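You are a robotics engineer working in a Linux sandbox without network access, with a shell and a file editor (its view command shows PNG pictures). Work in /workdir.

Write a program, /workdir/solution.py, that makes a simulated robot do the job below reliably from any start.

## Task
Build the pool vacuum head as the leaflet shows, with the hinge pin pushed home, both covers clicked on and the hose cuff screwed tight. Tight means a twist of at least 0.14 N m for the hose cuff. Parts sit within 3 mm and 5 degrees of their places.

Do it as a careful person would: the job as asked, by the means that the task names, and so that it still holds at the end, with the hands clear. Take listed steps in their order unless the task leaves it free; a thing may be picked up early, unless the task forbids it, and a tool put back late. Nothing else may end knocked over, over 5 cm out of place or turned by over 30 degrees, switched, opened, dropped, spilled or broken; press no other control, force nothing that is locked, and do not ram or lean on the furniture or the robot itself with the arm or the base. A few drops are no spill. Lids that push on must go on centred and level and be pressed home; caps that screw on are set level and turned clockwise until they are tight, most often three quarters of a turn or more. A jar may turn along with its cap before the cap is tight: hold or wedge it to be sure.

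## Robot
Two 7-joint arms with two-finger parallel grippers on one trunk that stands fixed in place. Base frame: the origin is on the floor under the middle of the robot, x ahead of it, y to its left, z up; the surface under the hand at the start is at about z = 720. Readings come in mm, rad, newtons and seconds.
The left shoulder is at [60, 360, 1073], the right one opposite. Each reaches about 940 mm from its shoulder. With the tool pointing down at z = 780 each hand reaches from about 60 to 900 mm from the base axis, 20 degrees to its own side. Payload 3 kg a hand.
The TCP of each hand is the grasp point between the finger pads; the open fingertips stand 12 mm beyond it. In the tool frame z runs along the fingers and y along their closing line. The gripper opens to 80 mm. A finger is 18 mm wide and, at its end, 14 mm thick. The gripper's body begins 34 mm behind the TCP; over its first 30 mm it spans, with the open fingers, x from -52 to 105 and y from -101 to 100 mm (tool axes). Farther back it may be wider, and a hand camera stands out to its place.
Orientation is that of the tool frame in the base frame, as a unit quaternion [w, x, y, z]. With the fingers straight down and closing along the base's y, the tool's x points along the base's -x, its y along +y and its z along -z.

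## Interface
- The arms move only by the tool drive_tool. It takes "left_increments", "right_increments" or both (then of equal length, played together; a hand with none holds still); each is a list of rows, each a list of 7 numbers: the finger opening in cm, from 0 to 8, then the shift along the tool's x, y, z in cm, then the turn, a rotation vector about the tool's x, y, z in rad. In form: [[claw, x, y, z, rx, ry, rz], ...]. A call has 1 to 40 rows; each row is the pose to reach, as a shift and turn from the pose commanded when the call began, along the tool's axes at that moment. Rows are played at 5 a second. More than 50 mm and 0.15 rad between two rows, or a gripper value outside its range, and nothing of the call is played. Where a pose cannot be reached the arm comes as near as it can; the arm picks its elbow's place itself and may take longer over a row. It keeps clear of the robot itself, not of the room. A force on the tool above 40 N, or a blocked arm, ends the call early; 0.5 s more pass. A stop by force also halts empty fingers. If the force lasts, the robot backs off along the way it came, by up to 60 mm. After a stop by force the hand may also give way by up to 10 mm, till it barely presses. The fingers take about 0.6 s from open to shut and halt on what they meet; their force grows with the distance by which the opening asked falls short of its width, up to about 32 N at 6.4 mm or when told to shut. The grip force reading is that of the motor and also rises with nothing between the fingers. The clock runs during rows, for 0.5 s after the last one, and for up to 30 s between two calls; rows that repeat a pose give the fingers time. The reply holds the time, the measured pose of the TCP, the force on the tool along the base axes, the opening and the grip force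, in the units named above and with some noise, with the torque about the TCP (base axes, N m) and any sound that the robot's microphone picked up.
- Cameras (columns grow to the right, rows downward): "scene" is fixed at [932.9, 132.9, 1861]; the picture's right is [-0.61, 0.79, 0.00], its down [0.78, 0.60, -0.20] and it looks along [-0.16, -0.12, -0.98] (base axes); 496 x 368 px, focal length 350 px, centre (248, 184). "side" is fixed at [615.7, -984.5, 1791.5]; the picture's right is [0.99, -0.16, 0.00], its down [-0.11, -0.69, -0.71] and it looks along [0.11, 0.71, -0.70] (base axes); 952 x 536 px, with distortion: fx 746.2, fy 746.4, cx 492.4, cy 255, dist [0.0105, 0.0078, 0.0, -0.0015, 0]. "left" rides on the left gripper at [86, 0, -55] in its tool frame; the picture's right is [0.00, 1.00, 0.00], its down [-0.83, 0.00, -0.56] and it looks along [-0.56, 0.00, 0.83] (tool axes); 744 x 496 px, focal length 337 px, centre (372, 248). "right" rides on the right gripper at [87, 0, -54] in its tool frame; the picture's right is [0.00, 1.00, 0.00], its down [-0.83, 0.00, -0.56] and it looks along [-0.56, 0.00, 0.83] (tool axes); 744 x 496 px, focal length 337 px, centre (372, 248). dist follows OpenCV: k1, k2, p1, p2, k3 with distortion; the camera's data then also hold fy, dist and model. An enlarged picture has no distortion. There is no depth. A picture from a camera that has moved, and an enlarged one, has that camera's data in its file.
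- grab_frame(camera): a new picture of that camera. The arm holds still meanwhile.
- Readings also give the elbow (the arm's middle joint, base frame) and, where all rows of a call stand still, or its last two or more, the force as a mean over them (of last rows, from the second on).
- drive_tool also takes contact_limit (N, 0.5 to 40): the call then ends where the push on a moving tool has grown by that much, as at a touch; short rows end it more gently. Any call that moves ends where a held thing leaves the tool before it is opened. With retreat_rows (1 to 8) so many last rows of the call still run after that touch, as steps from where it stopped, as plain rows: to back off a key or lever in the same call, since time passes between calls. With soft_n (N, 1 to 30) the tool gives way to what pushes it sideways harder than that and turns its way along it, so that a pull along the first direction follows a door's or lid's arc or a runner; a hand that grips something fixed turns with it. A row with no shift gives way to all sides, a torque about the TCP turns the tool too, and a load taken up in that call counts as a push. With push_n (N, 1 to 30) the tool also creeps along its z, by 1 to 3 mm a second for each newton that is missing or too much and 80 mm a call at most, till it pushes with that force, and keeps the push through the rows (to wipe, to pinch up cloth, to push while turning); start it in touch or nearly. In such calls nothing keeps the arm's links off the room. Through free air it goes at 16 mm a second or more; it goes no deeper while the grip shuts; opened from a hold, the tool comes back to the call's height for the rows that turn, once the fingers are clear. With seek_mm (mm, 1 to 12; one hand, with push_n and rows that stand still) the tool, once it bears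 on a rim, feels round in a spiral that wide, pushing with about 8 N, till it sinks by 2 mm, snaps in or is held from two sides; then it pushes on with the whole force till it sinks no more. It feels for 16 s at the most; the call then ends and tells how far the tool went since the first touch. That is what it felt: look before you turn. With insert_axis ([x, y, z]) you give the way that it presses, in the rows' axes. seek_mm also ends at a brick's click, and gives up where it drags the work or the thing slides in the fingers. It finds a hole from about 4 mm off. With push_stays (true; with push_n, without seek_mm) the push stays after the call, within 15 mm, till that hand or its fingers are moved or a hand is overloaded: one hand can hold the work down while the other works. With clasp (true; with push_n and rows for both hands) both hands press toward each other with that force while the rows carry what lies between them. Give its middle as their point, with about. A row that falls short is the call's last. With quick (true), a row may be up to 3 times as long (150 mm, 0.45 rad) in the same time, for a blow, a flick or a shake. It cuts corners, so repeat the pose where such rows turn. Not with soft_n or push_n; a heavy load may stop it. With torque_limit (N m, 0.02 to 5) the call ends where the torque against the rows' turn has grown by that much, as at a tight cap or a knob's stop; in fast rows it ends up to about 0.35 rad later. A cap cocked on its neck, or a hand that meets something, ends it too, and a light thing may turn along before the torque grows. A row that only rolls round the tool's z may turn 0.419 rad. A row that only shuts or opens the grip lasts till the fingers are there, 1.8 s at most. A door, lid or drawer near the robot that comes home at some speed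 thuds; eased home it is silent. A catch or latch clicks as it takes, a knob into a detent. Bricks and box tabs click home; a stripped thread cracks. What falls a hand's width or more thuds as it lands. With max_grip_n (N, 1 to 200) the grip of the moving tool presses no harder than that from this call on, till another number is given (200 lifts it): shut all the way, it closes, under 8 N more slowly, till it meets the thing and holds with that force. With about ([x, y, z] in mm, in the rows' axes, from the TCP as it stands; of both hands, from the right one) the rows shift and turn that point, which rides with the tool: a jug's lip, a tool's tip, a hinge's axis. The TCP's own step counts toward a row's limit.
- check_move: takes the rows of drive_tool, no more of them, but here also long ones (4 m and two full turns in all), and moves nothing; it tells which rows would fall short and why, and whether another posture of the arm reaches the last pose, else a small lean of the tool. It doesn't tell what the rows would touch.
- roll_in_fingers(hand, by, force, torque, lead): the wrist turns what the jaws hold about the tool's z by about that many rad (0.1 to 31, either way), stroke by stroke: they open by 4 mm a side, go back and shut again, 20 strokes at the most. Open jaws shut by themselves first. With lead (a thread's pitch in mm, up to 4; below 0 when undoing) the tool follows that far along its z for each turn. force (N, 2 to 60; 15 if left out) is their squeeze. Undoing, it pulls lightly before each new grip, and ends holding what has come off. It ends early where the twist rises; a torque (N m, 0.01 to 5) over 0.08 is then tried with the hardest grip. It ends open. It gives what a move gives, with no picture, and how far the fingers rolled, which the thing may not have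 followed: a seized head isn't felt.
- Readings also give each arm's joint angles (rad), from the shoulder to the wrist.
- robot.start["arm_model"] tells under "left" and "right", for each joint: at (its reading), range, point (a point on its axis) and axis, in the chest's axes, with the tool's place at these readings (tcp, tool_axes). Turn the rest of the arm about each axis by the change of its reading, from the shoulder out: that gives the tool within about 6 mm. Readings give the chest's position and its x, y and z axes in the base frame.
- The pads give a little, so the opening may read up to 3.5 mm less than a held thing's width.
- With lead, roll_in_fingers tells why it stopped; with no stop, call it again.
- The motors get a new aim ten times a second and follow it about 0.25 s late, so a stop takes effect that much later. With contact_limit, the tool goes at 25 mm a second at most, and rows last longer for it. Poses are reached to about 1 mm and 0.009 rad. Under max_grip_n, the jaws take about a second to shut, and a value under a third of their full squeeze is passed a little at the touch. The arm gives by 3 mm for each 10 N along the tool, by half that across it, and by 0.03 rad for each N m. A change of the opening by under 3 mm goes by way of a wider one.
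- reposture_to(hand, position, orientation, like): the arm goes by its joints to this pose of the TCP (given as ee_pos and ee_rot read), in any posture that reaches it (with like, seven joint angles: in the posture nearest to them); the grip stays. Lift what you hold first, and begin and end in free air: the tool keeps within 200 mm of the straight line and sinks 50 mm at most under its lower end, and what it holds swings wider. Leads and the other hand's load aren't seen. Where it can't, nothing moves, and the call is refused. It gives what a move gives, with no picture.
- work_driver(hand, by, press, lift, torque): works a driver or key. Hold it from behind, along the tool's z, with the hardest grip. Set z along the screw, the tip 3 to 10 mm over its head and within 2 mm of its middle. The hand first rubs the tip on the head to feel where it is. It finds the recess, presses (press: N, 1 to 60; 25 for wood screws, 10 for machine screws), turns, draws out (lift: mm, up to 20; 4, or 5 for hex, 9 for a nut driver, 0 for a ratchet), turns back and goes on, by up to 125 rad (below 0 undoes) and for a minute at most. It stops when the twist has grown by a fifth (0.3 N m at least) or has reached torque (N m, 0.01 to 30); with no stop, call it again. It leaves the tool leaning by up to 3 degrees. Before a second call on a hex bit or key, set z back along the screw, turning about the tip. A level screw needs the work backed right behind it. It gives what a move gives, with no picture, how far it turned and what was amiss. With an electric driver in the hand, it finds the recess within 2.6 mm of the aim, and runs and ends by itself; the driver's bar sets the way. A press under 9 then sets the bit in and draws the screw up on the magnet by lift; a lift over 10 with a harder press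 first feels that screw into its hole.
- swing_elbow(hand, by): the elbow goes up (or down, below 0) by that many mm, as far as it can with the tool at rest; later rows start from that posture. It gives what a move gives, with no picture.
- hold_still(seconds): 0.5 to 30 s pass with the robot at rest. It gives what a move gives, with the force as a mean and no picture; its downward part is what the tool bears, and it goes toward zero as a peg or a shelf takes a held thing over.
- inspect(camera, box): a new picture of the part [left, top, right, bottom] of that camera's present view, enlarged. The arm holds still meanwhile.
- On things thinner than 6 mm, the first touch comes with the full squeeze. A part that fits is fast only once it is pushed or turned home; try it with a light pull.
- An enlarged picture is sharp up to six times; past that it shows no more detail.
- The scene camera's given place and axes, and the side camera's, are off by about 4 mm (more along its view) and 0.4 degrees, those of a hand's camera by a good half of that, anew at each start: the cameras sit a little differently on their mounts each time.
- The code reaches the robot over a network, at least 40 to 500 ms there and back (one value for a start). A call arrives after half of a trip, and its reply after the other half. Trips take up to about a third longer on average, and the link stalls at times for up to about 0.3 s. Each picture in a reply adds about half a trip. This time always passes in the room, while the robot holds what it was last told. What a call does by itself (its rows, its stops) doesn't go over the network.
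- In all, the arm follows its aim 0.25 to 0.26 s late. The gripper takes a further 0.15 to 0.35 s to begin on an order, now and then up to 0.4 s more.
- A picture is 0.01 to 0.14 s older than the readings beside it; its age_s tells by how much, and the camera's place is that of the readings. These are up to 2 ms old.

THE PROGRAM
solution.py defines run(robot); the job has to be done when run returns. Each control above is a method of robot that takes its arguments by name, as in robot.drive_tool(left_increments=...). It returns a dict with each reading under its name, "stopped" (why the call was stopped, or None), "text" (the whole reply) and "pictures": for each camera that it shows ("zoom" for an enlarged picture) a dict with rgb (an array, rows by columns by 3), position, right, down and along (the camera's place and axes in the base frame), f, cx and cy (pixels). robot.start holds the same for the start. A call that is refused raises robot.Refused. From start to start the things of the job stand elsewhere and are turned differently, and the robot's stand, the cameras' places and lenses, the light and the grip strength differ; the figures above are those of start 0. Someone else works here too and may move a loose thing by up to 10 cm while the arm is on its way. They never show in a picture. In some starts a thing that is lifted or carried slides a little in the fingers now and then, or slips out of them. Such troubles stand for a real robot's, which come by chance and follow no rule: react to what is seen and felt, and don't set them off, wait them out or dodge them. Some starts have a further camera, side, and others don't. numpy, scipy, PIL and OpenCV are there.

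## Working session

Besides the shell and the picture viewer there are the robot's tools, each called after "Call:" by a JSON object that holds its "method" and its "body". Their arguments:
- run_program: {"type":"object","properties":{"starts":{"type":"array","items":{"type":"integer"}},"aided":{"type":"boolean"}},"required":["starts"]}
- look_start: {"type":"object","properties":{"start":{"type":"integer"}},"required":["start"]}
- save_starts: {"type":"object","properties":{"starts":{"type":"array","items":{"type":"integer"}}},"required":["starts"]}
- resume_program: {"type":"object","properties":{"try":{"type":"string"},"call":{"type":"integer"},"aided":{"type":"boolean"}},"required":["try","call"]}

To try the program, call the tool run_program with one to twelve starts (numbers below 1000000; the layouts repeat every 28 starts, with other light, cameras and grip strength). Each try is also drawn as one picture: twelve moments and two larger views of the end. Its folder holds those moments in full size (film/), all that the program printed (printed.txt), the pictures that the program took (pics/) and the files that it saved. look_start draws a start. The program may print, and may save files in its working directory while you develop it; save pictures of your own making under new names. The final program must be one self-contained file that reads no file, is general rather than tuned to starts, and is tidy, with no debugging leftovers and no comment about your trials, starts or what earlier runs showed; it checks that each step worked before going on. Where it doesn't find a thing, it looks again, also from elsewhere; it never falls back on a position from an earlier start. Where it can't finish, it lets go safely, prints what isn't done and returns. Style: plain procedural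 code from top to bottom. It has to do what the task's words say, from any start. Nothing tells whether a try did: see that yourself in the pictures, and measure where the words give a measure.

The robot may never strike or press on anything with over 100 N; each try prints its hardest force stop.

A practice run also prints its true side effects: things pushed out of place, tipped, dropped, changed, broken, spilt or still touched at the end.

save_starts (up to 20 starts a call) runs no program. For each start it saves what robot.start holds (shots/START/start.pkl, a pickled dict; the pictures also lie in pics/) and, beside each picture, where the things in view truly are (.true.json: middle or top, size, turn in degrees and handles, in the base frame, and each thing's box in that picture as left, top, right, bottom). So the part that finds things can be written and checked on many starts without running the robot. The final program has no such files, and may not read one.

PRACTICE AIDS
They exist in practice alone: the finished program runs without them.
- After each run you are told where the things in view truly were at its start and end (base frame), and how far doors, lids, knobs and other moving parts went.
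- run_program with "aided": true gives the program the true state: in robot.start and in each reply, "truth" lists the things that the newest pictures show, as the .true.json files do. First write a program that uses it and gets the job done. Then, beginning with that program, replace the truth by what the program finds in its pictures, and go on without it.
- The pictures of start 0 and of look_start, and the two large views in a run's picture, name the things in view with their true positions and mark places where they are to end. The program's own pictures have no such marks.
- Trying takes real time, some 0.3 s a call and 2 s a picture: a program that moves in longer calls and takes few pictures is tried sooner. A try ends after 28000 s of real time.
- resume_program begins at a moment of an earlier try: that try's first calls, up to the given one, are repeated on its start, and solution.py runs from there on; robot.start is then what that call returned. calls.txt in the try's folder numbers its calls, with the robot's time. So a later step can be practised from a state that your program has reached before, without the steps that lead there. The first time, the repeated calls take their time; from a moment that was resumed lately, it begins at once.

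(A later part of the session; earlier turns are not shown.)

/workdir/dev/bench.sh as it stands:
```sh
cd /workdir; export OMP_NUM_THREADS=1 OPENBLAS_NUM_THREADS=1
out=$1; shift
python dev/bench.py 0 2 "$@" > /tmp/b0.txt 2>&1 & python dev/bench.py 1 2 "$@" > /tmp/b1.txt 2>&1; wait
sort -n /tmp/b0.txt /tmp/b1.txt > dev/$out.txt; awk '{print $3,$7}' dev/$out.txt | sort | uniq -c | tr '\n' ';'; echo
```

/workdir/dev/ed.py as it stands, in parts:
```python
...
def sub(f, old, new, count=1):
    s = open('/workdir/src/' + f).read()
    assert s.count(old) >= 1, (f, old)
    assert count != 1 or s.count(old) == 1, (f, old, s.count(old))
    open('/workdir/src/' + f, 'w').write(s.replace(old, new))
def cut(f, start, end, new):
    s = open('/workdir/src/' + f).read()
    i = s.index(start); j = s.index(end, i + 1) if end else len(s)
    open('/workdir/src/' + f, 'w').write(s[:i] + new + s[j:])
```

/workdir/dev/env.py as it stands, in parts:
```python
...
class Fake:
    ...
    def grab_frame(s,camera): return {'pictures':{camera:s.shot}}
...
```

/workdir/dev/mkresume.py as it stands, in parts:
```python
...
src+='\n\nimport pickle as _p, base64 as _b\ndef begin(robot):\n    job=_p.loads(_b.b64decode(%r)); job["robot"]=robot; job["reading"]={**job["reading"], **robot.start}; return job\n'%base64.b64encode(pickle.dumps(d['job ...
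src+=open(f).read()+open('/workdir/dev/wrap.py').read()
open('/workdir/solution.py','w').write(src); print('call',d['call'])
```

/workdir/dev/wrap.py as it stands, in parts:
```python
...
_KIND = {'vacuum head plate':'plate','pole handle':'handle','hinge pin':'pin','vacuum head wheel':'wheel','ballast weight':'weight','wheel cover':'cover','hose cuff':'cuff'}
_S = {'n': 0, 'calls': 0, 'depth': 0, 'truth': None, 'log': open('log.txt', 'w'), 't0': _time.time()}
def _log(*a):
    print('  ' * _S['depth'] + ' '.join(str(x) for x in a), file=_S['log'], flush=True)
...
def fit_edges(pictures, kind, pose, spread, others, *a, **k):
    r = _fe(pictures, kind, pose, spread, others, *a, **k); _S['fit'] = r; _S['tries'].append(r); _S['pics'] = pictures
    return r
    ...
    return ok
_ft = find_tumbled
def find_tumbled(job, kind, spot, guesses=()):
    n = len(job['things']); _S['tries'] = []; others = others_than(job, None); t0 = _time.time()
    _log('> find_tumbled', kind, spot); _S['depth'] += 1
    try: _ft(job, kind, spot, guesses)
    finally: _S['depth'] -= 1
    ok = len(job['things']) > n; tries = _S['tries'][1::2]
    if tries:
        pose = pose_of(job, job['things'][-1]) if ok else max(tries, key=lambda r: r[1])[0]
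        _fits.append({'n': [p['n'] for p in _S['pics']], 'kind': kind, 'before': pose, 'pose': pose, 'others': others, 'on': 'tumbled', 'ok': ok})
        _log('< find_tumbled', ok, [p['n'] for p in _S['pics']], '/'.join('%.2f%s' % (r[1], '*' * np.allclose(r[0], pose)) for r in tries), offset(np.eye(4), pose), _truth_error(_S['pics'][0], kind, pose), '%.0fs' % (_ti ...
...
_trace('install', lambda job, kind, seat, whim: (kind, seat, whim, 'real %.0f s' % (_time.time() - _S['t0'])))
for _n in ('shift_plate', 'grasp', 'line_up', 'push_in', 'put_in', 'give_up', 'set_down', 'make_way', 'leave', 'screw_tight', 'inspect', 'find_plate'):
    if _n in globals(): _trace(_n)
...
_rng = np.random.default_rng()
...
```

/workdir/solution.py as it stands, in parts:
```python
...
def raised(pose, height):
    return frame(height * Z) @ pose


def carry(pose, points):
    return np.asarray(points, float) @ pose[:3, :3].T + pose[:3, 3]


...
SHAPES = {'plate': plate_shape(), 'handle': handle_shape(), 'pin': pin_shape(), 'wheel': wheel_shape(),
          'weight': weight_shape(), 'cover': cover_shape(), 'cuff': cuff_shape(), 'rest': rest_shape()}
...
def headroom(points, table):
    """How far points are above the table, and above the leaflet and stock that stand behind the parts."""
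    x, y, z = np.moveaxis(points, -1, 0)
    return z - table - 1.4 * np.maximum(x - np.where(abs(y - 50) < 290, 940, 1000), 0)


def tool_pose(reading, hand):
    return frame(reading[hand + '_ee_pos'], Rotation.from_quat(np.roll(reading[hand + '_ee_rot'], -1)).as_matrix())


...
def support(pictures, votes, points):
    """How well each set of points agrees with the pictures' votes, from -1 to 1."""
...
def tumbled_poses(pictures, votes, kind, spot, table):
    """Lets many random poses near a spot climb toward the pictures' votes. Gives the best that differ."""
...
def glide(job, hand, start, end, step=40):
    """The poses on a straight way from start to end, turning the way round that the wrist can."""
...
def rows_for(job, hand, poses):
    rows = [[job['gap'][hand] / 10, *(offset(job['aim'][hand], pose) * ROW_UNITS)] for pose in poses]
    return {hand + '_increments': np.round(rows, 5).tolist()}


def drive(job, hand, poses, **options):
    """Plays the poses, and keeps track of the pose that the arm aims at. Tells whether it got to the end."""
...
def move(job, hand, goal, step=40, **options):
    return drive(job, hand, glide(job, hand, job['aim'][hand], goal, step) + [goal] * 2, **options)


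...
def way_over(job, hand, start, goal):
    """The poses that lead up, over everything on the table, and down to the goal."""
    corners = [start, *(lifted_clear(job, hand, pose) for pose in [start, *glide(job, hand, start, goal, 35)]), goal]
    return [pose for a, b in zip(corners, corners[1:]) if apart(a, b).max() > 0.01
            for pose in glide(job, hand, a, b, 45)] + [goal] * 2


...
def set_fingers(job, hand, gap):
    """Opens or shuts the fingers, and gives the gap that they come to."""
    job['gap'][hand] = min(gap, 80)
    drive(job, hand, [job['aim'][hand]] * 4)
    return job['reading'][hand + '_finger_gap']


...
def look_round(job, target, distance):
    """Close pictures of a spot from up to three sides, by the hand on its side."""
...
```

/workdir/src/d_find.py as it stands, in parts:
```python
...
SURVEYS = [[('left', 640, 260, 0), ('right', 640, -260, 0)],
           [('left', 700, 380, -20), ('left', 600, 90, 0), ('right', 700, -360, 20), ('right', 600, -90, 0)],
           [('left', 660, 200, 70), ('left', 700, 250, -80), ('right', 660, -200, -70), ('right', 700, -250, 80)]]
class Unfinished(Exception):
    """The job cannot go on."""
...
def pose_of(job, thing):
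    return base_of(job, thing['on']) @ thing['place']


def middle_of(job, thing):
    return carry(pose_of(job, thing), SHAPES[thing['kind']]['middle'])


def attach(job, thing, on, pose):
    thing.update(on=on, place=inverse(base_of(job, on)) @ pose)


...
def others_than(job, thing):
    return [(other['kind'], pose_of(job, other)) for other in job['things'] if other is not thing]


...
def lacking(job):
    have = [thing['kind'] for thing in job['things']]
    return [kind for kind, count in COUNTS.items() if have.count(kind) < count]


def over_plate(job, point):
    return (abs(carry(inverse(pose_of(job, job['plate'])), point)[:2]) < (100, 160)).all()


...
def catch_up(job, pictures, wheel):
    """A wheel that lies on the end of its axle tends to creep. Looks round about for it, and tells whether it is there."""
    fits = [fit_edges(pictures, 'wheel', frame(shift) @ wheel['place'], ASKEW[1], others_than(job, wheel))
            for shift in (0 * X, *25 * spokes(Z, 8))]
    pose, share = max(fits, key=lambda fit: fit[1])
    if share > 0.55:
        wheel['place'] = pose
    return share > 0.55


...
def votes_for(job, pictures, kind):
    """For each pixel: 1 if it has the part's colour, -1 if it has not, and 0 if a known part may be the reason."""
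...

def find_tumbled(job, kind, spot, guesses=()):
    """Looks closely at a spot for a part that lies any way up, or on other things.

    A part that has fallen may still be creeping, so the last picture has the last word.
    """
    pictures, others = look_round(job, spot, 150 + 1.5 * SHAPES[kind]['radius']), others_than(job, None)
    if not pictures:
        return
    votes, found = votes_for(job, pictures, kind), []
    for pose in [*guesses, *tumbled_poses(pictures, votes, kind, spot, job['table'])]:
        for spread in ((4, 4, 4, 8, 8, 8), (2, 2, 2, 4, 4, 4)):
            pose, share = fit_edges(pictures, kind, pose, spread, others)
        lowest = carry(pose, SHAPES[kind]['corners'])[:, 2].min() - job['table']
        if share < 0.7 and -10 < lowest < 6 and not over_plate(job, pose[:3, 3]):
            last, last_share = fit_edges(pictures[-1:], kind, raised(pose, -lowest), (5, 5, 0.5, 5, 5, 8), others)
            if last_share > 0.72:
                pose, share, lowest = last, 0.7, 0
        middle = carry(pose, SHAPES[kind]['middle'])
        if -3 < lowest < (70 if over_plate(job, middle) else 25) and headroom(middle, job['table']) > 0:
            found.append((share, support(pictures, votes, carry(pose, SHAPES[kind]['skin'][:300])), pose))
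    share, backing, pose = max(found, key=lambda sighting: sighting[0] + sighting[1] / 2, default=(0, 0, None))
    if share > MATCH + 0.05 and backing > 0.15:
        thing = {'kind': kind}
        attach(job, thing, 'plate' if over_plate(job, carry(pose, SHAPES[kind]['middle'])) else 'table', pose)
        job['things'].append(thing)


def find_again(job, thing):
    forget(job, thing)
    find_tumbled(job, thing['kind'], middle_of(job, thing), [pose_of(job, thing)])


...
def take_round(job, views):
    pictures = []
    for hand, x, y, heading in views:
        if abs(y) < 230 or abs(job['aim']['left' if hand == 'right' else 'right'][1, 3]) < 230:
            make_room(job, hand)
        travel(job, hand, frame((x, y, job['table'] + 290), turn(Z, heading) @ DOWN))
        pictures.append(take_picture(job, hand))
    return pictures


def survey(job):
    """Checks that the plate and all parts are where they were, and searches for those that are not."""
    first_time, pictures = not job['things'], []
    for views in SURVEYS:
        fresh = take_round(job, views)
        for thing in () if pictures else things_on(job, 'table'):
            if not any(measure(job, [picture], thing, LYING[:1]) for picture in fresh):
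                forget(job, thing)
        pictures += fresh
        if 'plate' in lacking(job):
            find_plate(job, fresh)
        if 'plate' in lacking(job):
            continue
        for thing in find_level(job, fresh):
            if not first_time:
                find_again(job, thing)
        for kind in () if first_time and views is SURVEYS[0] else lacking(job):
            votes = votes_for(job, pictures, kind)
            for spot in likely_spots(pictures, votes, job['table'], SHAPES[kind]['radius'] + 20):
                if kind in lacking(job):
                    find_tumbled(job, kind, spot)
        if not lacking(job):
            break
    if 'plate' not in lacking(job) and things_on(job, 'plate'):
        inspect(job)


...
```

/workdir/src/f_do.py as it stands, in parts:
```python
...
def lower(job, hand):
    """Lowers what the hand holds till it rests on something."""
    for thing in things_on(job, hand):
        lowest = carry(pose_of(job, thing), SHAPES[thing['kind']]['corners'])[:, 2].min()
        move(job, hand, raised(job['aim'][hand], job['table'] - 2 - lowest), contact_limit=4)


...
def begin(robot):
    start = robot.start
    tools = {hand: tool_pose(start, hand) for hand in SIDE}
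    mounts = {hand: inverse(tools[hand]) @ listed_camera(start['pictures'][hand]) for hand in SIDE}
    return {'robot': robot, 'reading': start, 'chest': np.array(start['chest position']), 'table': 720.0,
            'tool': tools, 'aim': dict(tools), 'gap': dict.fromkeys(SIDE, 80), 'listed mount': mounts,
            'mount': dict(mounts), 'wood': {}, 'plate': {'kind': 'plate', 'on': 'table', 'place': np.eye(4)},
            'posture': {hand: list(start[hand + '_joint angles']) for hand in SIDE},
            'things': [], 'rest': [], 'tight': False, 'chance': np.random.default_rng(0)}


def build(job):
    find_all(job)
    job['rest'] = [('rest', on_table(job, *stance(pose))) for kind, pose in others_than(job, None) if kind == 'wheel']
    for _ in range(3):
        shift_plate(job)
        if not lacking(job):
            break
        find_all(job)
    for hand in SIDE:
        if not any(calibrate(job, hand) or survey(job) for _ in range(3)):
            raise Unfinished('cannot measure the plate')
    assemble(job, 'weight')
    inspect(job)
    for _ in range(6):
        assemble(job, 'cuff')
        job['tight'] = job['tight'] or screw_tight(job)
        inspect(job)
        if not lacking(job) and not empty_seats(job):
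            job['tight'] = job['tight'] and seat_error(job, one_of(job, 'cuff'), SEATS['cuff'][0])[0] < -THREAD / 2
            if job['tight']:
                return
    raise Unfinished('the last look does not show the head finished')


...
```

```bash
cd /workdir; python - <<'E'
exec(open('/workdir/dev/ed.py').read())
cut('d_find.py','def find_tumbled(','def find_again(','''def fit_tumbled(job, pictures, kind, pose):
    """Fits a rough pose to the pictures. A wheel may creep on between them; then only the last one counts."""
    others = others_than(job, None)
    for spread in ((4, 4, 4, 8, 8, 8), (2, 2, 2, 4, 4, 4)):
        pose, share = fit_edges(pictures, kind, pose, spread, others)
    height = height_of(job, kind, pose)
    if kind == 'wheel' and share < 0.7 and -10 < height < 6:
        last, last_share = fit_edges(pictures[-1:], kind, raised(pose, -height), (5, 5, 0.5, 5, 5, 8), others)
        if last_share > 0.72:
            return last, 0.7
    return pose, share


def find_tumbled(job, kind, spot, guesses=()):
    """Looks closely at a spot for a part that lies any way up, or on other things."""
    pictures, found = look_round(job, spot, 150 + 1.5 * SHAPES[kind]['radius']), []
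    votes = votes_for(job, pictures, kind)
    for guess in [*guesses, *tumbled_poses(pictures, votes, kind, spot, job['table'])] if pictures else ():
        pose, share = fit_tumbled(job, pictures, kind, guess)
        middle = carry(pose, SHAPES[kind]['middle'])
        on = 'plate' if over_plate(job, middle) else 'table'
        if -3 < height_of(job, kind, pose) < (70 if on == 'plate' else 25) and headroom(middle, job['table']) > 0:
            found.append((share, support(pictures, votes, carry(pose, SHAPES[kind]['skin'][:300])), on, pose))
    share, backing, *place = max(found, key=lambda sighting: sighting[0] + sighting[1] / 2, default=(0, 0))
    if share > 0.5 and backing > max(0.15, 1 - share):
        job['things'].append({'kind': kind})
        attach(job, job['things'][-1], *place)


''')
sub('d_find.py','''def attach(job''','''def height_of(job, kind, pose):
    """How far a part's lowest point is above the table."""
    return carry(pose, SHAPES[kind]['corners'])[:, 2].min() - job['table']


def attach(job''')
sub('f_do.py','''        lowest = carry(pose_of(job, thing), SHAPES[thing['kind']]['corners'])[:, 2].min()
        move(job, hand, raised(job['aim'][hand], job['table'] - 2 - lowest), contact_limit=4)''','''        height = height_of(job, thing['kind'], pose_of(job, thing))
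        move(job, hand, raised(job['aim'][hand], -height - 2), contact_limit=4)''')
sub('d_find.py','''    first_time, pictures = not job['things'], []
''','''    pictures = []
''')
sub('d_find.py','''            if not first_time:
''','''            if job['begun']:
''')
sub('d_find.py','''() if first_time and views is SURVEYS[0] else lacking(job):''','''lacking(job) if job['begun'] or views is not SURVEYS[0] else ():''')
sub('d_find.py','''searches for those that are not."""''','''searches for those that are not.

    Till the work has begun, all parts lie level.
    """''')
sub('f_do.py',"""'rest': [], 'tight': False,""","""'rest': [], 'begun': False, 'tight': False,""")
sub('f_do.py',"""    assemble(job, 'weight')
""","""    job['begun'] = True
    assemble(job, 'weight')
""")
sub('d_find.py','''    """A wheel that lies on the end of its axle tends to creep. Looks round about for it, and tells whether it is there."""''','''    """Looks round about for a wheel that lies on the end of its axle, where it tends to creep."""''')
s=open('/workdir/dev/wrap.py').read()
s=s.replace("""    ok = len(job['things']) > n; tries = _S['tries'][1::2]
""","""    ok = len(job['things']) > n; tries = _S['tumbles']; _S['pics'] = _S.get('tpics')
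""").replace("n = len(job['things']); _S['tries'] = []; others","n = len(job['things']); _S['tumbles'] = []; others").replace("_ft = find_tumbled\n","""_ftu = fit_tumbled
def fit_tumbled(job, pictures, *a):
    r = _ftu(job, pictures, *a); _S['tumbles'].append(r); _S['tpics'] = pictures; return r
_ft = find_tumbled
""")
s=s.replace("'inspect', 'find_plate'):","'inspect', 'find_plate', 'catch_up'):")
open('/workdir/dev/wrap.py','w').write(s)
open('/workdir/dev/exp_drop2.py','w').write('''
# ---- experiment: the real flow, with parts let go at uniformly random points of the carry
def _note(*a):
    print(*a, file=open('drops.txt', 'a'), flush=True); _log('NOTE', *a)
_ws = way_to_seat; _tv = travel; _count = {}
def way_to_seat(job, plan, seat):
    key = plan['thing']['kind'], seat
    if _count.get(key, 0) < _EACH.get(key[0], 0): _count[key] = _count.get(key, 0) + 1; _S['dropping'] = plan
    return _ws(job, plan, seat)
def travel(job, hand, *stops):
    plan = _S.pop('dropping', None)
    if not plan: return _tv(job, hand, *stops)
    path = way_over(job, hand, [job['aim'][hand], *stops]); k = _rng.integers(len(path)); first = max(0, k - 15); path += path[-1:] * 5
    if first: drive(job, hand, path[:first])
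    lead = glide(job, hand, job['aim'][hand], path[first], 48); rows = rows_for(job, hand, lead + path[first + 1:k + 6])
    for r in rows[hand + '_increments'][max(0, k - first + len(lead) - 2):]: r[0] = min(8, plan['width'] / 10 + 2)
    job['reading'] = job['robot'].drive_tool(**rows); job['gap'][hand] = min(80, plan['width'] + 20)
    job['aim'][hand] = job['tool'][hand] = tool_pose(job['reading'], hand)
    move(job, hand, raised(job['aim'][hand], 40)); set_fingers(job, hand, 0)
    kind = plan['thing']['kind']; known = [middle_of(job, t) for t in job['things'] if t['kind'] == kind and t is not plan['thing']]
    new = [np.array(t['centre']) for t in job['robot'].grab_frame(camera='scene').get('truth', []) if _KIND.get(t['name']) == kind]; _S['n'] += 0
    _note('drop', kind, 't%.0f' % job['reading']['time_s'], '%d/%d' % (k, len(path) - 5), path[k][:3, 3].round(), [p for p in new if all(np.linalg.norm(p - q) > 12 for q in known)])
    return False
_as = assemble
def assemble(job, last):
    _as(job, _LAST if _LAST in ('pin', 'wheel') else last)
    if _LAST in ('pin', 'wheel', 'weight'): _note('seated all', 't%.0f' % job['reading']['time_s']); raise Unfinished('experiment over')
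''')
E
sh dev/mk.sh "_EACH={'wheel':2}; _LAST='wheel'"; cat dev/exp_drop2.py >> solution.py; python -c "import solution"; awk 'length>120' src/*.py; sh dev/bench.sh b6 125 150 176 145 165 | cut -c1-200; timeout 400 python dev/plan_all.py 0 4 8 12 16 20 24 | cut -c1-200
```

```text
      3 wheel GOOD;      2 wheel none;
0 P[666, 42, 7]l2 |ha r5 |pi r4 P[661, -8, -1]r1 |wh r7 r6 r7 r7 |we l5 l6 l3 l4 |co l1 l4 |cu r0 10s
4 P[663, 11, 6]l1 |ha r3 |pi r5 P[658, -9, 0]r1 |wh r7 r6 r7 r6 |we l5 l6 l3 l3 |co l1 l4 |cu r0 9s
8 P[723, 37, -19]l1 |ha l3 |pi r6 P[658, -13, -1]l1 |wh r7 r6 r7 r6 |we l5 l6 l3 l3 |co l1 l1 |cu r0 12s
12 P[654, 50, 2]l1 |ha r2 |pi r4 P[659, 0, 4]r1 |wh r7 r6 r7 r8 |we l5 l6 l3 l3 |co l1 l2 |cu r0 11s
16 P[666, 30, 7]l1 |ha r2 |pi r4 P[661, -10, 1]r1 |wh r8 r8 r10 P[661, -10, 1]False ASIDE:wheel r6 |we l5 l6 l3 l3 |co l1 l1 |cu r0 13s
20 P[670, 28, -4]l3 |ha r2 |pi r6 P[660, -7, 0]l1 |wh r7 r6 r7 r7 |we l5 l6 l3 l4 |co l1 l3 |cu r0 10s
24 P[668, 46, -7]l2 |ha r6 |pi r4 P[658, -9, -1]l1 |wh r7 r7 r7 r7 |we l5 l6 l3 l4 |co l1 l2 |cu r0 9s
```

Call:
{"method": "run_program", "body": {"starts": [1,3,5,10,11,13,15,17], "aided": true}}

```text
start 1: the program ran to its end; ended at 1502 s after 696 calls; force stops 0; side effects: none; picture: runs/035_start1/film.png
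truly, at the start (base frame, mm): vacuum head plate middle [749.0, 59.0, 749.0], turned -77.0 degrees; pole handle middle [667.0, -205.0, 733.0], turned -83.0 degrees; hinge pin middle [626.0, -296.0, 730.0], turned -73.0 degrees; vacuum head wheel middle [894.0, -220.0, 748.0], turned -107.0 degrees; ballast weight middle [709.0, 498.0, 728.0], turned -94.0 degrees; vacuum head wheel middle [876.0, -277.0, 748.0], turned -107.0 degrees; ballast weight middle [618.0, 398.0, 728.0], turned -113.0 degrees; vacuum head wheel middle [856.0, -334.0, 748.0], turned -107.0 degrees; ballast weight middle [676.0, 321.0, 728.0], turned -58.0 degrees; vacuum head wheel middle [841.0, -392.0, 748.0], turned -107.0 degrees; ballast weight middle [679.0, 259.0, 728.0], turned -90.0 degrees; wheel cover middle [926.0, 435.0, 730.0], turned -116.0 degrees; wheel cover middle [834.0, 290.0, 730.0], turned -90.0 degrees; hose cuff middle [739.0, -290.0, 748.0], turned -93.0 degrees; wheel rest middle [866.0, -305.0, 725.0], turned -107.0 degrees
truly, at the end (base frame, mm): vacuum head plate middle [660.0, -2.0, 749.0], turned -91.0 degrees; pole handle middle [718.0, -4.0, 766.0], turned -91.0 degrees; hinge pin middle [660.0, -18.0, 765.0], turned -90.0 degrees; vacuum head wheel middle [607.0, 99.0, 743.0], turned -91.0 degrees; ballast weight middle [709.0, 498.0, 728.0], turned -94.0 degrees; vacuum head wheel middle [714.0, -104.0, 743.0], turned -91.0 degrees; ballast weight middle [618.0, 398.0, 728.0], turned -113.0 degrees; vacuum head wheel middle [604.0, -102.0, 743.0], turned 89.0 degrees; ballast weight middle [676.0, 321.0, 728.0], turned -58.0 degrees; vacuum head wheel middle [716.0, 96.0, 743.0], turned -91.0 degrees; ballast weight middle [679.0, 259.0, 728.0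], turned -90.0 degrees; wheel cover middle [926.0, 435.0, 730.0], turned -116.0 degrees; wheel cover middle [834.0, 290.0, 730.0], turned -90.0 degrees; hose cuff middle [738.0, -290.0, 748.0], turned -93.0 degrees; slotted lateral middle [761.0, -552.0, 734.0], turned -87.0 degrees; slotted lateral middle [751.0, -618.0, 734.0], turned -92.0 degrees
Not done: experiment over. Left to do: fit a weight, fit a weight, fit a weight, fit a weight, fit a cover, fit a cover, fit a cuff, tighten the cuff.
pictures 231 calls 696 real 1560 failed fits 35 {'drops': 1, 'surveys': 11, 'inspects': 8, 'installs': 22, 'aside': 5, 'pushes': 13, 'giveup': 10, 'short': 1, 'repost': 9, 'tumbled': 25}

start 3: the program ran to its end; ended at 1236 s after 534 calls; force stops 0; side effects: none; picture: runs/035_start3/film.png
truly, at the start (base frame, mm): vacuum head plate middle [741.0, 26.0, 749.0], turned -89.0 degrees; pole handle middle [648.0, -188.0, 733.0], turned -66.0 degrees; hinge pin middle [604.0, -304.0, 730.0], turned -64.0 degrees; vacuum head wheel middle [847.0, -189.0, 748.0], turned -96.0 degrees; ballast weight middle [619.0, 473.0, 728.0], turned -109.0 degrees; vacuum head wheel middle [841.0, -248.0, 748.0], turned -96.0 degrees; ballast weight middle [646.0, 359.0, 728.0], turned -96.0 degrees; vacuum head wheel middle [833.0, -308.0, 748.0], turned -96.0 degrees; ballast weight middle [670.0, 306.0, 728.0], turned -82.0 degrees; vacuum head wheel middle [830.0, -368.0, 748.0], turned -96.0 degrees; ballast weight middle [682.0, 238.0, 728.0], turned -66.0 degrees; wheel cover middle [892.0, 448.0, 730.0], turned -72.0 degrees; wheel cover middle [823.0, 292.0, 730.0], turned -85.0 degrees; hose cuff middle [719.0, -334.0, 748.0], turned -66.0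 degrees
truly, at the end (base frame, mm): vacuum head plate middle [659.0, 28.0, 749.0], turned -89.0 degrees; pole handle middle [717.0, 29.0, 766.0], turned -88.0 degrees; hinge pin middle [659.0, 14.0, 766.0], turned -89.0 degrees; vacuum head wheel middle [715.0, -71.0, 743.0], turned -89.0 degrees; ballast weight middle [619.0, 473.0, 728.0], turned -109.0 degrees; vacuum head wheel middle [601.0, 126.0, 743.0], turned -89.0 degrees; ballast weight middle [646.0, 359.0, 728.0], turned -96.0 degrees; vacuum head wheel middle [711.0, 129.0, 743.0], turned -89.0 degrees; ballast weight middle [670.0, 306.0, 728.0], turned -82.0 degrees; vacuum head wheel middle [605.0, -74.0, 743.0], turned -89.0 degrees; ballast weight middle [682.0, 238.0, 728.0], turned -66.0 degrees; wheel cover middle [892.0, 448.0, 730.0], turned -72.0 degrees; wheel cover middle [823.0, 292.0, 730.0], turned -85.0 degrees; hose cuff middle [719.0, -334.0, 748.0], turned -66.0 degrees; slotted lateral middle [761.0, -552.0, 734.0], turned -87.0 degrees; slotted lateral middle [751.0, -618.0, 734.0], turned -92.0 degrees
Not done: experiment over. Left to do: fit a weight, fit a weight, fit a weight, fit a weight, fit a cover, fit a cover, fit a cuff, tighten the cuff.
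pictures 172 calls 534 real 1257 failed fits 21 {'drops': 0, 'surveys': 9, 'inspects': 8, 'installs': 18, 'aside': 3, 'pushes': 6, 'giveup': 8, 'short': 1, 'repost': 15, 'tumbled': 15}

start 5: the program ran to its end; ended at 1354 s after 582 calls; force stops 0; side effects: vac wheel3 on the floor; picture: runs/035_start5/film.png
truly, at the start (base frame, mm): vacuum head plate middle [747.0, 54.0, 749.0], turned -84.0 degrees; pole handle middle [705.0, -187.0, 733.0], turned -107.0 degrees; hinge pin middle [605.0, -180.0, 730.0], turned -94.0 degrees; vacuum head wheel middle [827.0, -167.0, 748.0], turned -88.0 degrees; ballast weight middle [616.0, 475.0, 728.0], turned -73.0 degrees; vacuum head wheel middle [830.0, -227.0, 748.0], turned -88.0 degrees; ballast weight middle [632.0, 420.0, 728.0], turned -89.0 degrees; vacuum head wheel middle [830.0, -287.0, 748.0], turned -88.0 degrees; ballast weight middle [651.0, 367.0, 728.0], turned -77.0 degrees; vacuum head wheel middle [834.0, -347.0, 748.0], turned -88.0 degrees; ballast weight middle [634.0, 299.0, 728.0], turned -101.0 degrees; wheel cover middle [822.0, 430.0, 730.0], turned -67.0 degrees; wheel cover middle [802.0, 285.0, 730.0], turned -85.0 degrees; hose cuff middle [727.0, -296.0, 748.0], turned -104.0 degrees; wheel rest middle [830.0, -257.0, 725.0], turned -88.0 degrees; slotted lateral middle [761.0, -552.0, 734.0], turned -87.0 degrees
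truly, at the end (base frame, mm): vacuum head plate middle [663.0, -12.0, 749.0], turned -89.0 degrees; pole handle middle [721.0, -11.0, 766.0], turned -89.0 degrees; hinge pin middle [663.0, -26.0, 766.0], turned -89.0 degrees; vacuum head wheel middle [717.0, 89.0, 743.0], turned -89.0 degrees; ballast weight middle [616.0, 475.0, 728.0], turned -73.0 degrees; vacuum head wheel middle [827.0, -227.0, 748.0], turned -88.0 degrees; ballast weight middle [632.0, 420.0, 728.0], turned -89.0 degrees; vacuum head wheel middle [652.0, 220.0, 742.0], turned 87.0 degrees; ballast weight middle [651.0, 367.0, 728.0], turned -77.0 degrees; vacuum head wheel middle [90.0, -367.0, 22.0], turned -88.0 degrees; ballast weight middle [634.0, 299.0, 728.0], turned -101.0 degrees; wheel cover middle [822.0, 430.0, 730.0], turned -67.0 degrees; wheel cover middle [802.0, 285.0, 730.0], turned -85.0 degrees; hose cuff middle [727.0, -296.0, 748.0], turned -104.0 degrees; slotted lateral middle [761.0, -552.0, 734.0], turned -87.0 degrees; slotted lateral middle [751.0, -618.0, 734.0], turned -92.0 degrees
Not done: cannot find the wheel. Left to do: fit a wheel, fit a wheel, fit a wheel, fit a weight, fit a weight, fit a weight, fit a weight, fit a cover, fit a cover, fit a cuff, tighten the cuff.
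pictures 215 calls 582 real 1317 failed fits 36 {'drops': 0, 'surveys': 8, 'inspects': 6, 'installs': 10, 'aside': 1, 'pushes': 6, 'giveup': 3, 'short': 1, 'repost': 20, 'tumbled': 30}

start 10: the program ran to its end; ended at 2290 s after 966 calls; force stops 0; side effects: none; picture: runs/035_start10/film.png
truly, at the start (base frame, mm): vacuum head plate middle [792.0, 67.0, 749.0], turned -82.0 degrees; pole handle middle [687.0, -140.0, 733.0], turned -91.0 degrees; hinge pin middle [701.0, -324.0, 730.0], turned -93.0 degrees; vacuum head wheel middle [813.0, -193.0, 748.0], turned -74.0 degrees; ballast weight middle [649.0, 441.0, 728.0], turned -91.0 degrees; vacuum head wheel middle [829.0, -251.0, 748.0], turned -74.0 degrees; ballast weight middle [626.0, 378.0, 728.0], turned -73.0 degrees; vacuum head wheel middle [843.0, -309.0, 748.0], turned -74.0 degrees; ballast weight middle [613.0, 206.0, 728.0], turned -78.0 degrees; vacuum head wheel middle [862.0, -366.0, 748.0], turned -74.0 degrees; ballast weight middle [626.0, 271.0, 728.0], turned -120.0 degrees; wheel cover middle [815.0, 456.0, 730.0], turned -106.0 degrees; wheel cover middle [804.0, 309.0, 730.0], turned -97.0 degrees; hose cuff middle [667.0, -195.0, 748.0], turned -88.0 degrees; wheel rest middle [836.0, -280.0, 725.0], turned -74.0 degrees
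truly, at the end (base frame, mm): vacuum head plate middle [655.0, -9.0, 749.0], turned -95.0 degrees; pole handle middle [714.0, -13.0, 766.0], turned 86.0 degrees; hinge pin middle [654.0, -23.0, 766.0], turned -94.0 degrees; vacuum head wheel middle [718.0, 88.0, 743.0], turned -94.0 degrees; ballast weight middle [649.0, 441.0, 728.0], turned -91.0 degrees; vacuum head wheel middle [609.0, 95.0, 743.0], turned 85.0 degrees; ballast weight middle [626.0, 378.0, 728.0], turned -73.0 degrees; vacuum head wheel middle [702.0, -113.0, 743.0], turned -95.0 degrees; ballast weight middle [613.0, 206.0, 728.0], turned -78.0 degrees; vacuum head wheel middle [593.0, -105.0, 743.0], turned -95.0 degrees; ballast weight middle [626.0, 271.0, 728.0], turned -120.0 degrees; wheel cover middle [815.0, 456.0, 730.0], turned -106.0 degrees; wheel cover middle [804.0, 309.0, 730.0], turned -97.0 degrees; hose cuff middle [635.0, -250.0, 748.0], turned -79.0 degrees; slotted lateral middle [761.0, -552.0, 734.0], turned -87.0 degrees; slotted lateral middle [751.0, -618.0, 734.0], turned -92.0 degrees
Not done: experiment over. Left to do: fit a weight, fit a weight, fit a weight, fit a weight, fit a cover, fit a cover, fit a cuff, tighten the cuff.
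pictures 318 calls 966 real 2304 failed fits 62 {'drops': 1, 'surveys': 15, 'inspects': 12, 'installs': 34, 'aside': 17, 'pushes': 6, 'giveup': 10, 'short': 2, 'repost': 10, 'tumbled': 47}

start 11: the program ran to its end; ended at 1234 s after 533 calls; force stops 0; side effects: vac wheel2 on the floor; picture: runs/035_start11/film.png
truly, at the start (base frame, mm): vacuum head plate middle [772.0, 46.0, 749.0], turned -85.0 degrees; pole handle middle [651.0, -157.0, 733.0], turned -98.0 degrees; hinge pin middle [599.0, -253.0, 730.0], turned -86.0 degrees; vacuum head wheel middle [873.0, -199.0, 748.0], turned -97.0 degrees; ballast weight middle [653.0, 471.0, 728.0], turned -59.0 degrees; vacuum head wheel middle [866.0, -259.0, 748.0], turned -97.0 degrees; ballast weight middle [631.0, 360.0, 728.0], turned -80.0 degrees; vacuum head wheel middle [856.0, -318.0, 748.0], turned -97.0 degrees; ballast weight middle [604.0, 312.0, 728.0], turned -77.0 degrees; vacuum head wheel middle [851.0, -378.0, 748.0], turned -97.0 degrees; ballast weight middle [683.0, 280.0, 728.0], turned -132.0 degrees; wheel cover middle [810.0, 436.0, 730.0], turned -82.0 degrees; wheel cover middle [846.0, 302.0, 730.0], turned -80.0 degrees; hose cuff middle [694.0, -236.0, 748.0], turned -97.0 degrees; wheel rest middle [861.0, -289.0, 725.0], turned -97.0 degrees
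truly, at the end (base frame, mm): vacuum head plate middle [663.0, -10.0, 749.0], turned -91.0 degrees; pole handle middle [721.0, -12.0, 766.0], turned -91.0 degrees; hinge pin middle [663.0, -24.0, 766.0], turned -91.0 degrees; vacuum head wheel middle [724.0, -189.0, 742.0], turned -94.0 degrees; ballast weight middle [653.0, 471.0, 728.0], turned -59.0 degrees; vacuum head wheel middle [720.0, 90.0, 743.0], turned -91.0 degrees; ballast weight middle [631.0, 360.0, 728.0], turned -80.0 degrees; vacuum head wheel middle [120.0, -228.0, 18.0], turned -2.0 degrees; ballast weight middle [604.0, 312.0, 728.0], turned -77.0 degrees; vacuum head wheel middle [660.0, 206.0, 742.0], turned 138.0 degrees; ballast weight middle [683.0, 280.0, 728.0], turned -132.0 degrees; wheel cover middle [810.0, 436.0, 730.0], turned -82.0 degrees; wheel cover middle [846.0, 302.0, 730.0], turned -80.0 degrees; hose cuff middle [694.0, -236.0, 748.0], turned -97.0 degrees; slotted lateral middle [761.0, -552.0, 734.0], turned -87.0 degrees; slotted lateral middle [751.0, -618.0, 734.0], turned -92.0 degrees
Not done: cannot find the wheel. Left to do: fit a wheel, fit a wheel, fit a wheel, fit a weight, fit a weight, fit a weight, fit a weight, fit a cover, fit a cover, fit a cuff, tighten the cuff.
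pictures 195 calls 533 real 1275 failed fits 32 {'drops': 0, 'surveys': 8, 'inspects': 7, 'installs': 8, 'aside': 1, 'pushes': 2, 'giveup': 4, 'short': 1, 'repost': 18, 'tumbled': 30}

start 13: the program ran to its end; ended at 1641 s after 665 calls; force stops 0; side effects: none; picture: runs/035_start13/film.png
truly, at the start (base frame, mm): vacuum head plate middle [794.0, 43.0, 749.0], turned -77.0 degrees; pole handle middle [719.0, -212.0, 733.0], turned -90.0 degrees; hinge pin middle [614.0, -274.0, 730.0], turned -106.0 degrees; vacuum head wheel middle [908.0, -192.0, 748.0], turned -107.0 degrees; ballast weight middle [640.0, 477.0, 728.0], turned -93.0 degrees; vacuum head wheel middle [891.0, -249.0, 748.0], turned -107.0 degrees; ballast weight middle [659.0, 363.0, 728.0], turned -87.0 degrees; vacuum head wheel middle [871.0, -306.0, 748.0], turned -107.0 degrees; ballast weight middle [679.0, 301.0, 728.0], turned -86.0 degrees; vacuum head wheel middle [856.0, -364.0, 748.0], turned -107.0 degrees; ballast weight middle [619.0, 239.0, 728.0], turned -114.0 degrees; wheel cover middle [833.0, 442.0, 730.0], turned -104.0 degrees; wheel cover middle [845.0, 302.0, 730.0], turned -90.0 degrees; hose cuff middle [740.0, -316.0, 748.0], turned -91.0 degrees; wheel rest middle [881.0, -278.0, 725.0], turned -107.0 degrees; slotted lateral middle [761.0, -552.0, 734.0], turned -87.0 degrees
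truly, at the end (base frame, mm): vacuum head plate middle [657.0, -14.0, 749.0], turned -91.0 degrees; pole handle middle [716.0, -15.0, 766.0], turned -91.0 degrees; hinge pin middle [657.0, -28.0, 766.0], turned -91.0 degrees; vacuum head wheel middle [605.0, 87.0, 743.0], turned 89.0 degrees; ballast weight middle [640.0, 477.0, 728.0], turned -93.0 degrees; vacuum head wheel middle [710.0, -115.0, 743.0], turned -91.0 degrees; ballast weight middle [659.0, 363.0, 728.0], turned -87.0 degrees; vacuum head wheel middle [600.0, -113.0, 743.0], turned -91.0 degrees; ballast weight middle [679.0, 301.0, 728.0], turned -86.0 degrees; vacuum head wheel middle [714.0, 86.0, 743.0], turned 89.0 degrees; ballast weight middle [619.0, 239.0, 728.0], turned -114.0 degrees; wheel cover middle [833.0, 442.0, 730.0], turned -104.0 degrees; wheel cover middle [845.0, 302.0, 730.0], turned -90.0 degrees; hose cuff middle [740.0, -316.0, 748.0], turned -91.0 degrees; slotted lateral middle [761.0, -552.0, 734.0], turned -87.0 degrees; slotted lateral middle [751.0, -618.0, 734.0], turned -92.0 degrees
Not done: experiment over. Left to do: fit a weight, fit a weight, fit a weight, fit a weight, fit a cover, fit a cover, fit a cuff, tighten the cuff.
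pictures 227 calls 665 real 1681 failed fits 31 {'drops': 0, 'surveys': 10, 'inspects': 9, 'installs': 21, 'aside': 7, 'pushes': 5, 'giveup': 8, 'short': 0, 'repost': 8, 'tumbled': 32}

start 15: the program ran to its end; ended at 1196 s after 568 calls; force stops 0; side effects: none; picture: runs/035_start15/film.png
truly, at the start (base frame, mm): vacuum head plate middle [737.0, 30.0, 749.0], turned -92.0 degrees; pole handle middle [711.0, -186.0, 733.0], turned -112.0 degrees; hinge pin middle [617.0, -287.0, 730.0], turned -69.0 degrees; vacuum head wheel middle [855.0, -185.0, 748.0], turned -89.0 degrees; ballast weight middle [661.0, 447.0, 728.0], turned -82.0 degrees; vacuum head wheel middle [856.0, -245.0, 748.0], turned -89.0 degrees; ballast weight middle [675.0, 359.0, 728.0], turned -88.0 degrees; vacuum head wheel middle [855.0, -305.0, 748.0], turned -89.0 degrees; ballast weight middle [637.0, 306.0, 728.0], turned -89.0 degrees; vacuum head wheel middle [859.0, -365.0, 748.0], turned -89.0 degrees; ballast weight middle [663.0, 261.0, 728.0], turned -73.0 degrees; wheel cover middle [812.0, 418.0, 730.0], turned -97.0 degrees; wheel cover middle [823.0, 255.0, 730.0], turned -93.0 degrees; hose cuff middle [696.0, -324.0, 748.0], turned -74.0 degrees; wheel rest middle [856.0, -275.0, 725.0], turned -89.0 degrees; slotted lateral middle [761.0, -552.0, 734.0], turned -87.0 degrees
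truly, at the end (base frame, mm): vacuum head plate middle [657.0, -8.0, 749.0], turned -92.0 degrees; pole handle middle [716.0, -10.0, 766.0], turned -92.0 degrees; hinge pin middle [657.0, -22.0, 766.0], turned -91.0 degrees; vacuum head wheel middle [599.0, -106.0, 743.0], turned -92.0 degrees; ballast weight middle [661.0, 447.0, 728.0], turned -82.0 degrees; vacuum head wheel middle [716.0, 90.0, 743.0], turned -92.0 degrees; ballast weight middle [675.0, 359.0, 728.0], turned -88.0 degrees; vacuum head wheel middle [606.0, 93.0, 743.0], turned -92.0 degrees; ballast weight middle [637.0, 306.0, 728.0], turned -89.0 degrees; vacuum head wheel middle [708.0, -110.0, 743.0], turned -92.0 degrees; ballast weight middle [663.0, 261.0, 728.0], turned -73.0 degrees; wheel cover middle [812.0, 418.0, 730.0], turned -97.0 degrees; wheel cover middle [823.0, 255.0, 730.0], turned -93.0 degrees; hose cuff middle [698.0, -328.0, 748.0], turned -75.0 degrees; slotted lateral middle [761.0, -552.0, 734.0], turned -87.0 degrees; slotted lateral middle [751.0, -618.0, 734.0], turned -92.0 degrees
Not done: experiment over. Left to do: fit a weight, fit a weight, fit a weight, fit a weight, fit a cover, fit a cover, fit a cuff, tighten the cuff.
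pictures 185 calls 568 real 1324 failed fits 17 {'drops': 0, 'surveys': 10, 'inspects': 9, 'installs': 19, 'aside': 4, 'pushes': 6, 'giveup': 8, 'short': 1, 'repost': 8, 'tumbled': 17}

start 17: the program ran to its end; ended at 1139 s after 441 calls; force stops 0; side effects: none; picture: runs/035_start17/film.png
truly, at the start (base frame, mm): vacuum head plate middle [804.0, 26.0, 749.0], turned -90.0 degrees; pole handle middle [641.0, -179.0, 733.0], turned -89.0 degrees; hinge pin middle [608.0, -315.0, 730.0], turned -71.0 degrees; vacuum head wheel middle [836.0, -202.0, 748.0], turned -99.0 degrees; ballast weight middle [674.0, 479.0, 728.0], turned -97.0 degrees; vacuum head wheel middle [826.0, -262.0, 748.0], turned -99.0 degrees; ballast weight middle [629.0, 418.0, 728.0], turned -112.0 degrees; vacuum head wheel middle [814.0, -320.0, 748.0], turned -99.0 degrees; ballast weight middle [682.0, 334.0, 728.0], turned -71.0 degrees; vacuum head wheel middle [806.0, -380.0, 748.0], turned -99.0 degrees; ballast weight middle [648.0, 257.0, 728.0], turned -66.0 degrees; wheel cover middle [849.0, 453.0, 730.0], turned -91.0 degrees; wheel cover middle [829.0, 334.0, 730.0], turned -87.0 degrees; hose cuff middle [715.0, -255.0, 748.0], turned -71.0 degrees; wheel rest middle [820.0, -291.0, 725.0], turned -99.0 degrees
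truly, at the end (base frame, mm): vacuum head plate middle [662.0, -11.0, 749.0], turned -90.0 degrees; pole handle middle [720.0, -11.0, 766.0], turned -89.0 degrees; hinge pin middle [662.0, -25.0, 766.0], turned -90.0 degrees; vacuum head wheel middle [836.0, -202.0, 748.0], turned -99.0 degrees; ballast weight middle [674.0, 479.0, 728.0], turned -97.0 degrees; vacuum head wheel middle [826.0, -262.0, 748.0], turned -99.0 degrees; ballast weight middle [629.0, 418.0, 728.0], turned -112.0 degrees; vacuum head wheel middle [814.0, -320.0, 748.0], turned -99.0 degrees; ballast weight middle [682.0, 334.0, 728.0], turned -71.0 degrees; vacuum head wheel middle [713.0, -254.0, 793.0], turned -88.0 degrees; ballast weight middle [648.0, 257.0, 728.0], turned -66.0 degrees; wheel cover middle [849.0, 453.0, 730.0], turned -91.0 degrees; wheel cover middle [829.0, 334.0, 730.0], turned -87.0 degrees; hose cuff middle [713.0, -254.0, 748.0], turned -70.0 degrees; slotted lateral middle [761.0, -552.0, 734.0], turned -87.0 degrees; slotted lateral middle [751.0, -618.0, 734.0], turned -92.0 degrees
Not done: cannot find the wheel. Left to do: fit a wheel, fit a wheel, fit a wheel, fit a wheel, fit a weight, fit a weight, fit a weight, fit a weight, fit a cover, fit a cover, fit a cuff, tighten the cuff.
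pictures 163 calls 441 real 1118 failed fits 31 {'drops': 0, 'surveys': 5, 'inspects': 4, 'installs': 6, 'aside': 0, 'pushes': 4, 'giveup': 1, 'short': 1, 'repost': 22, 'tumbled': 23}
```

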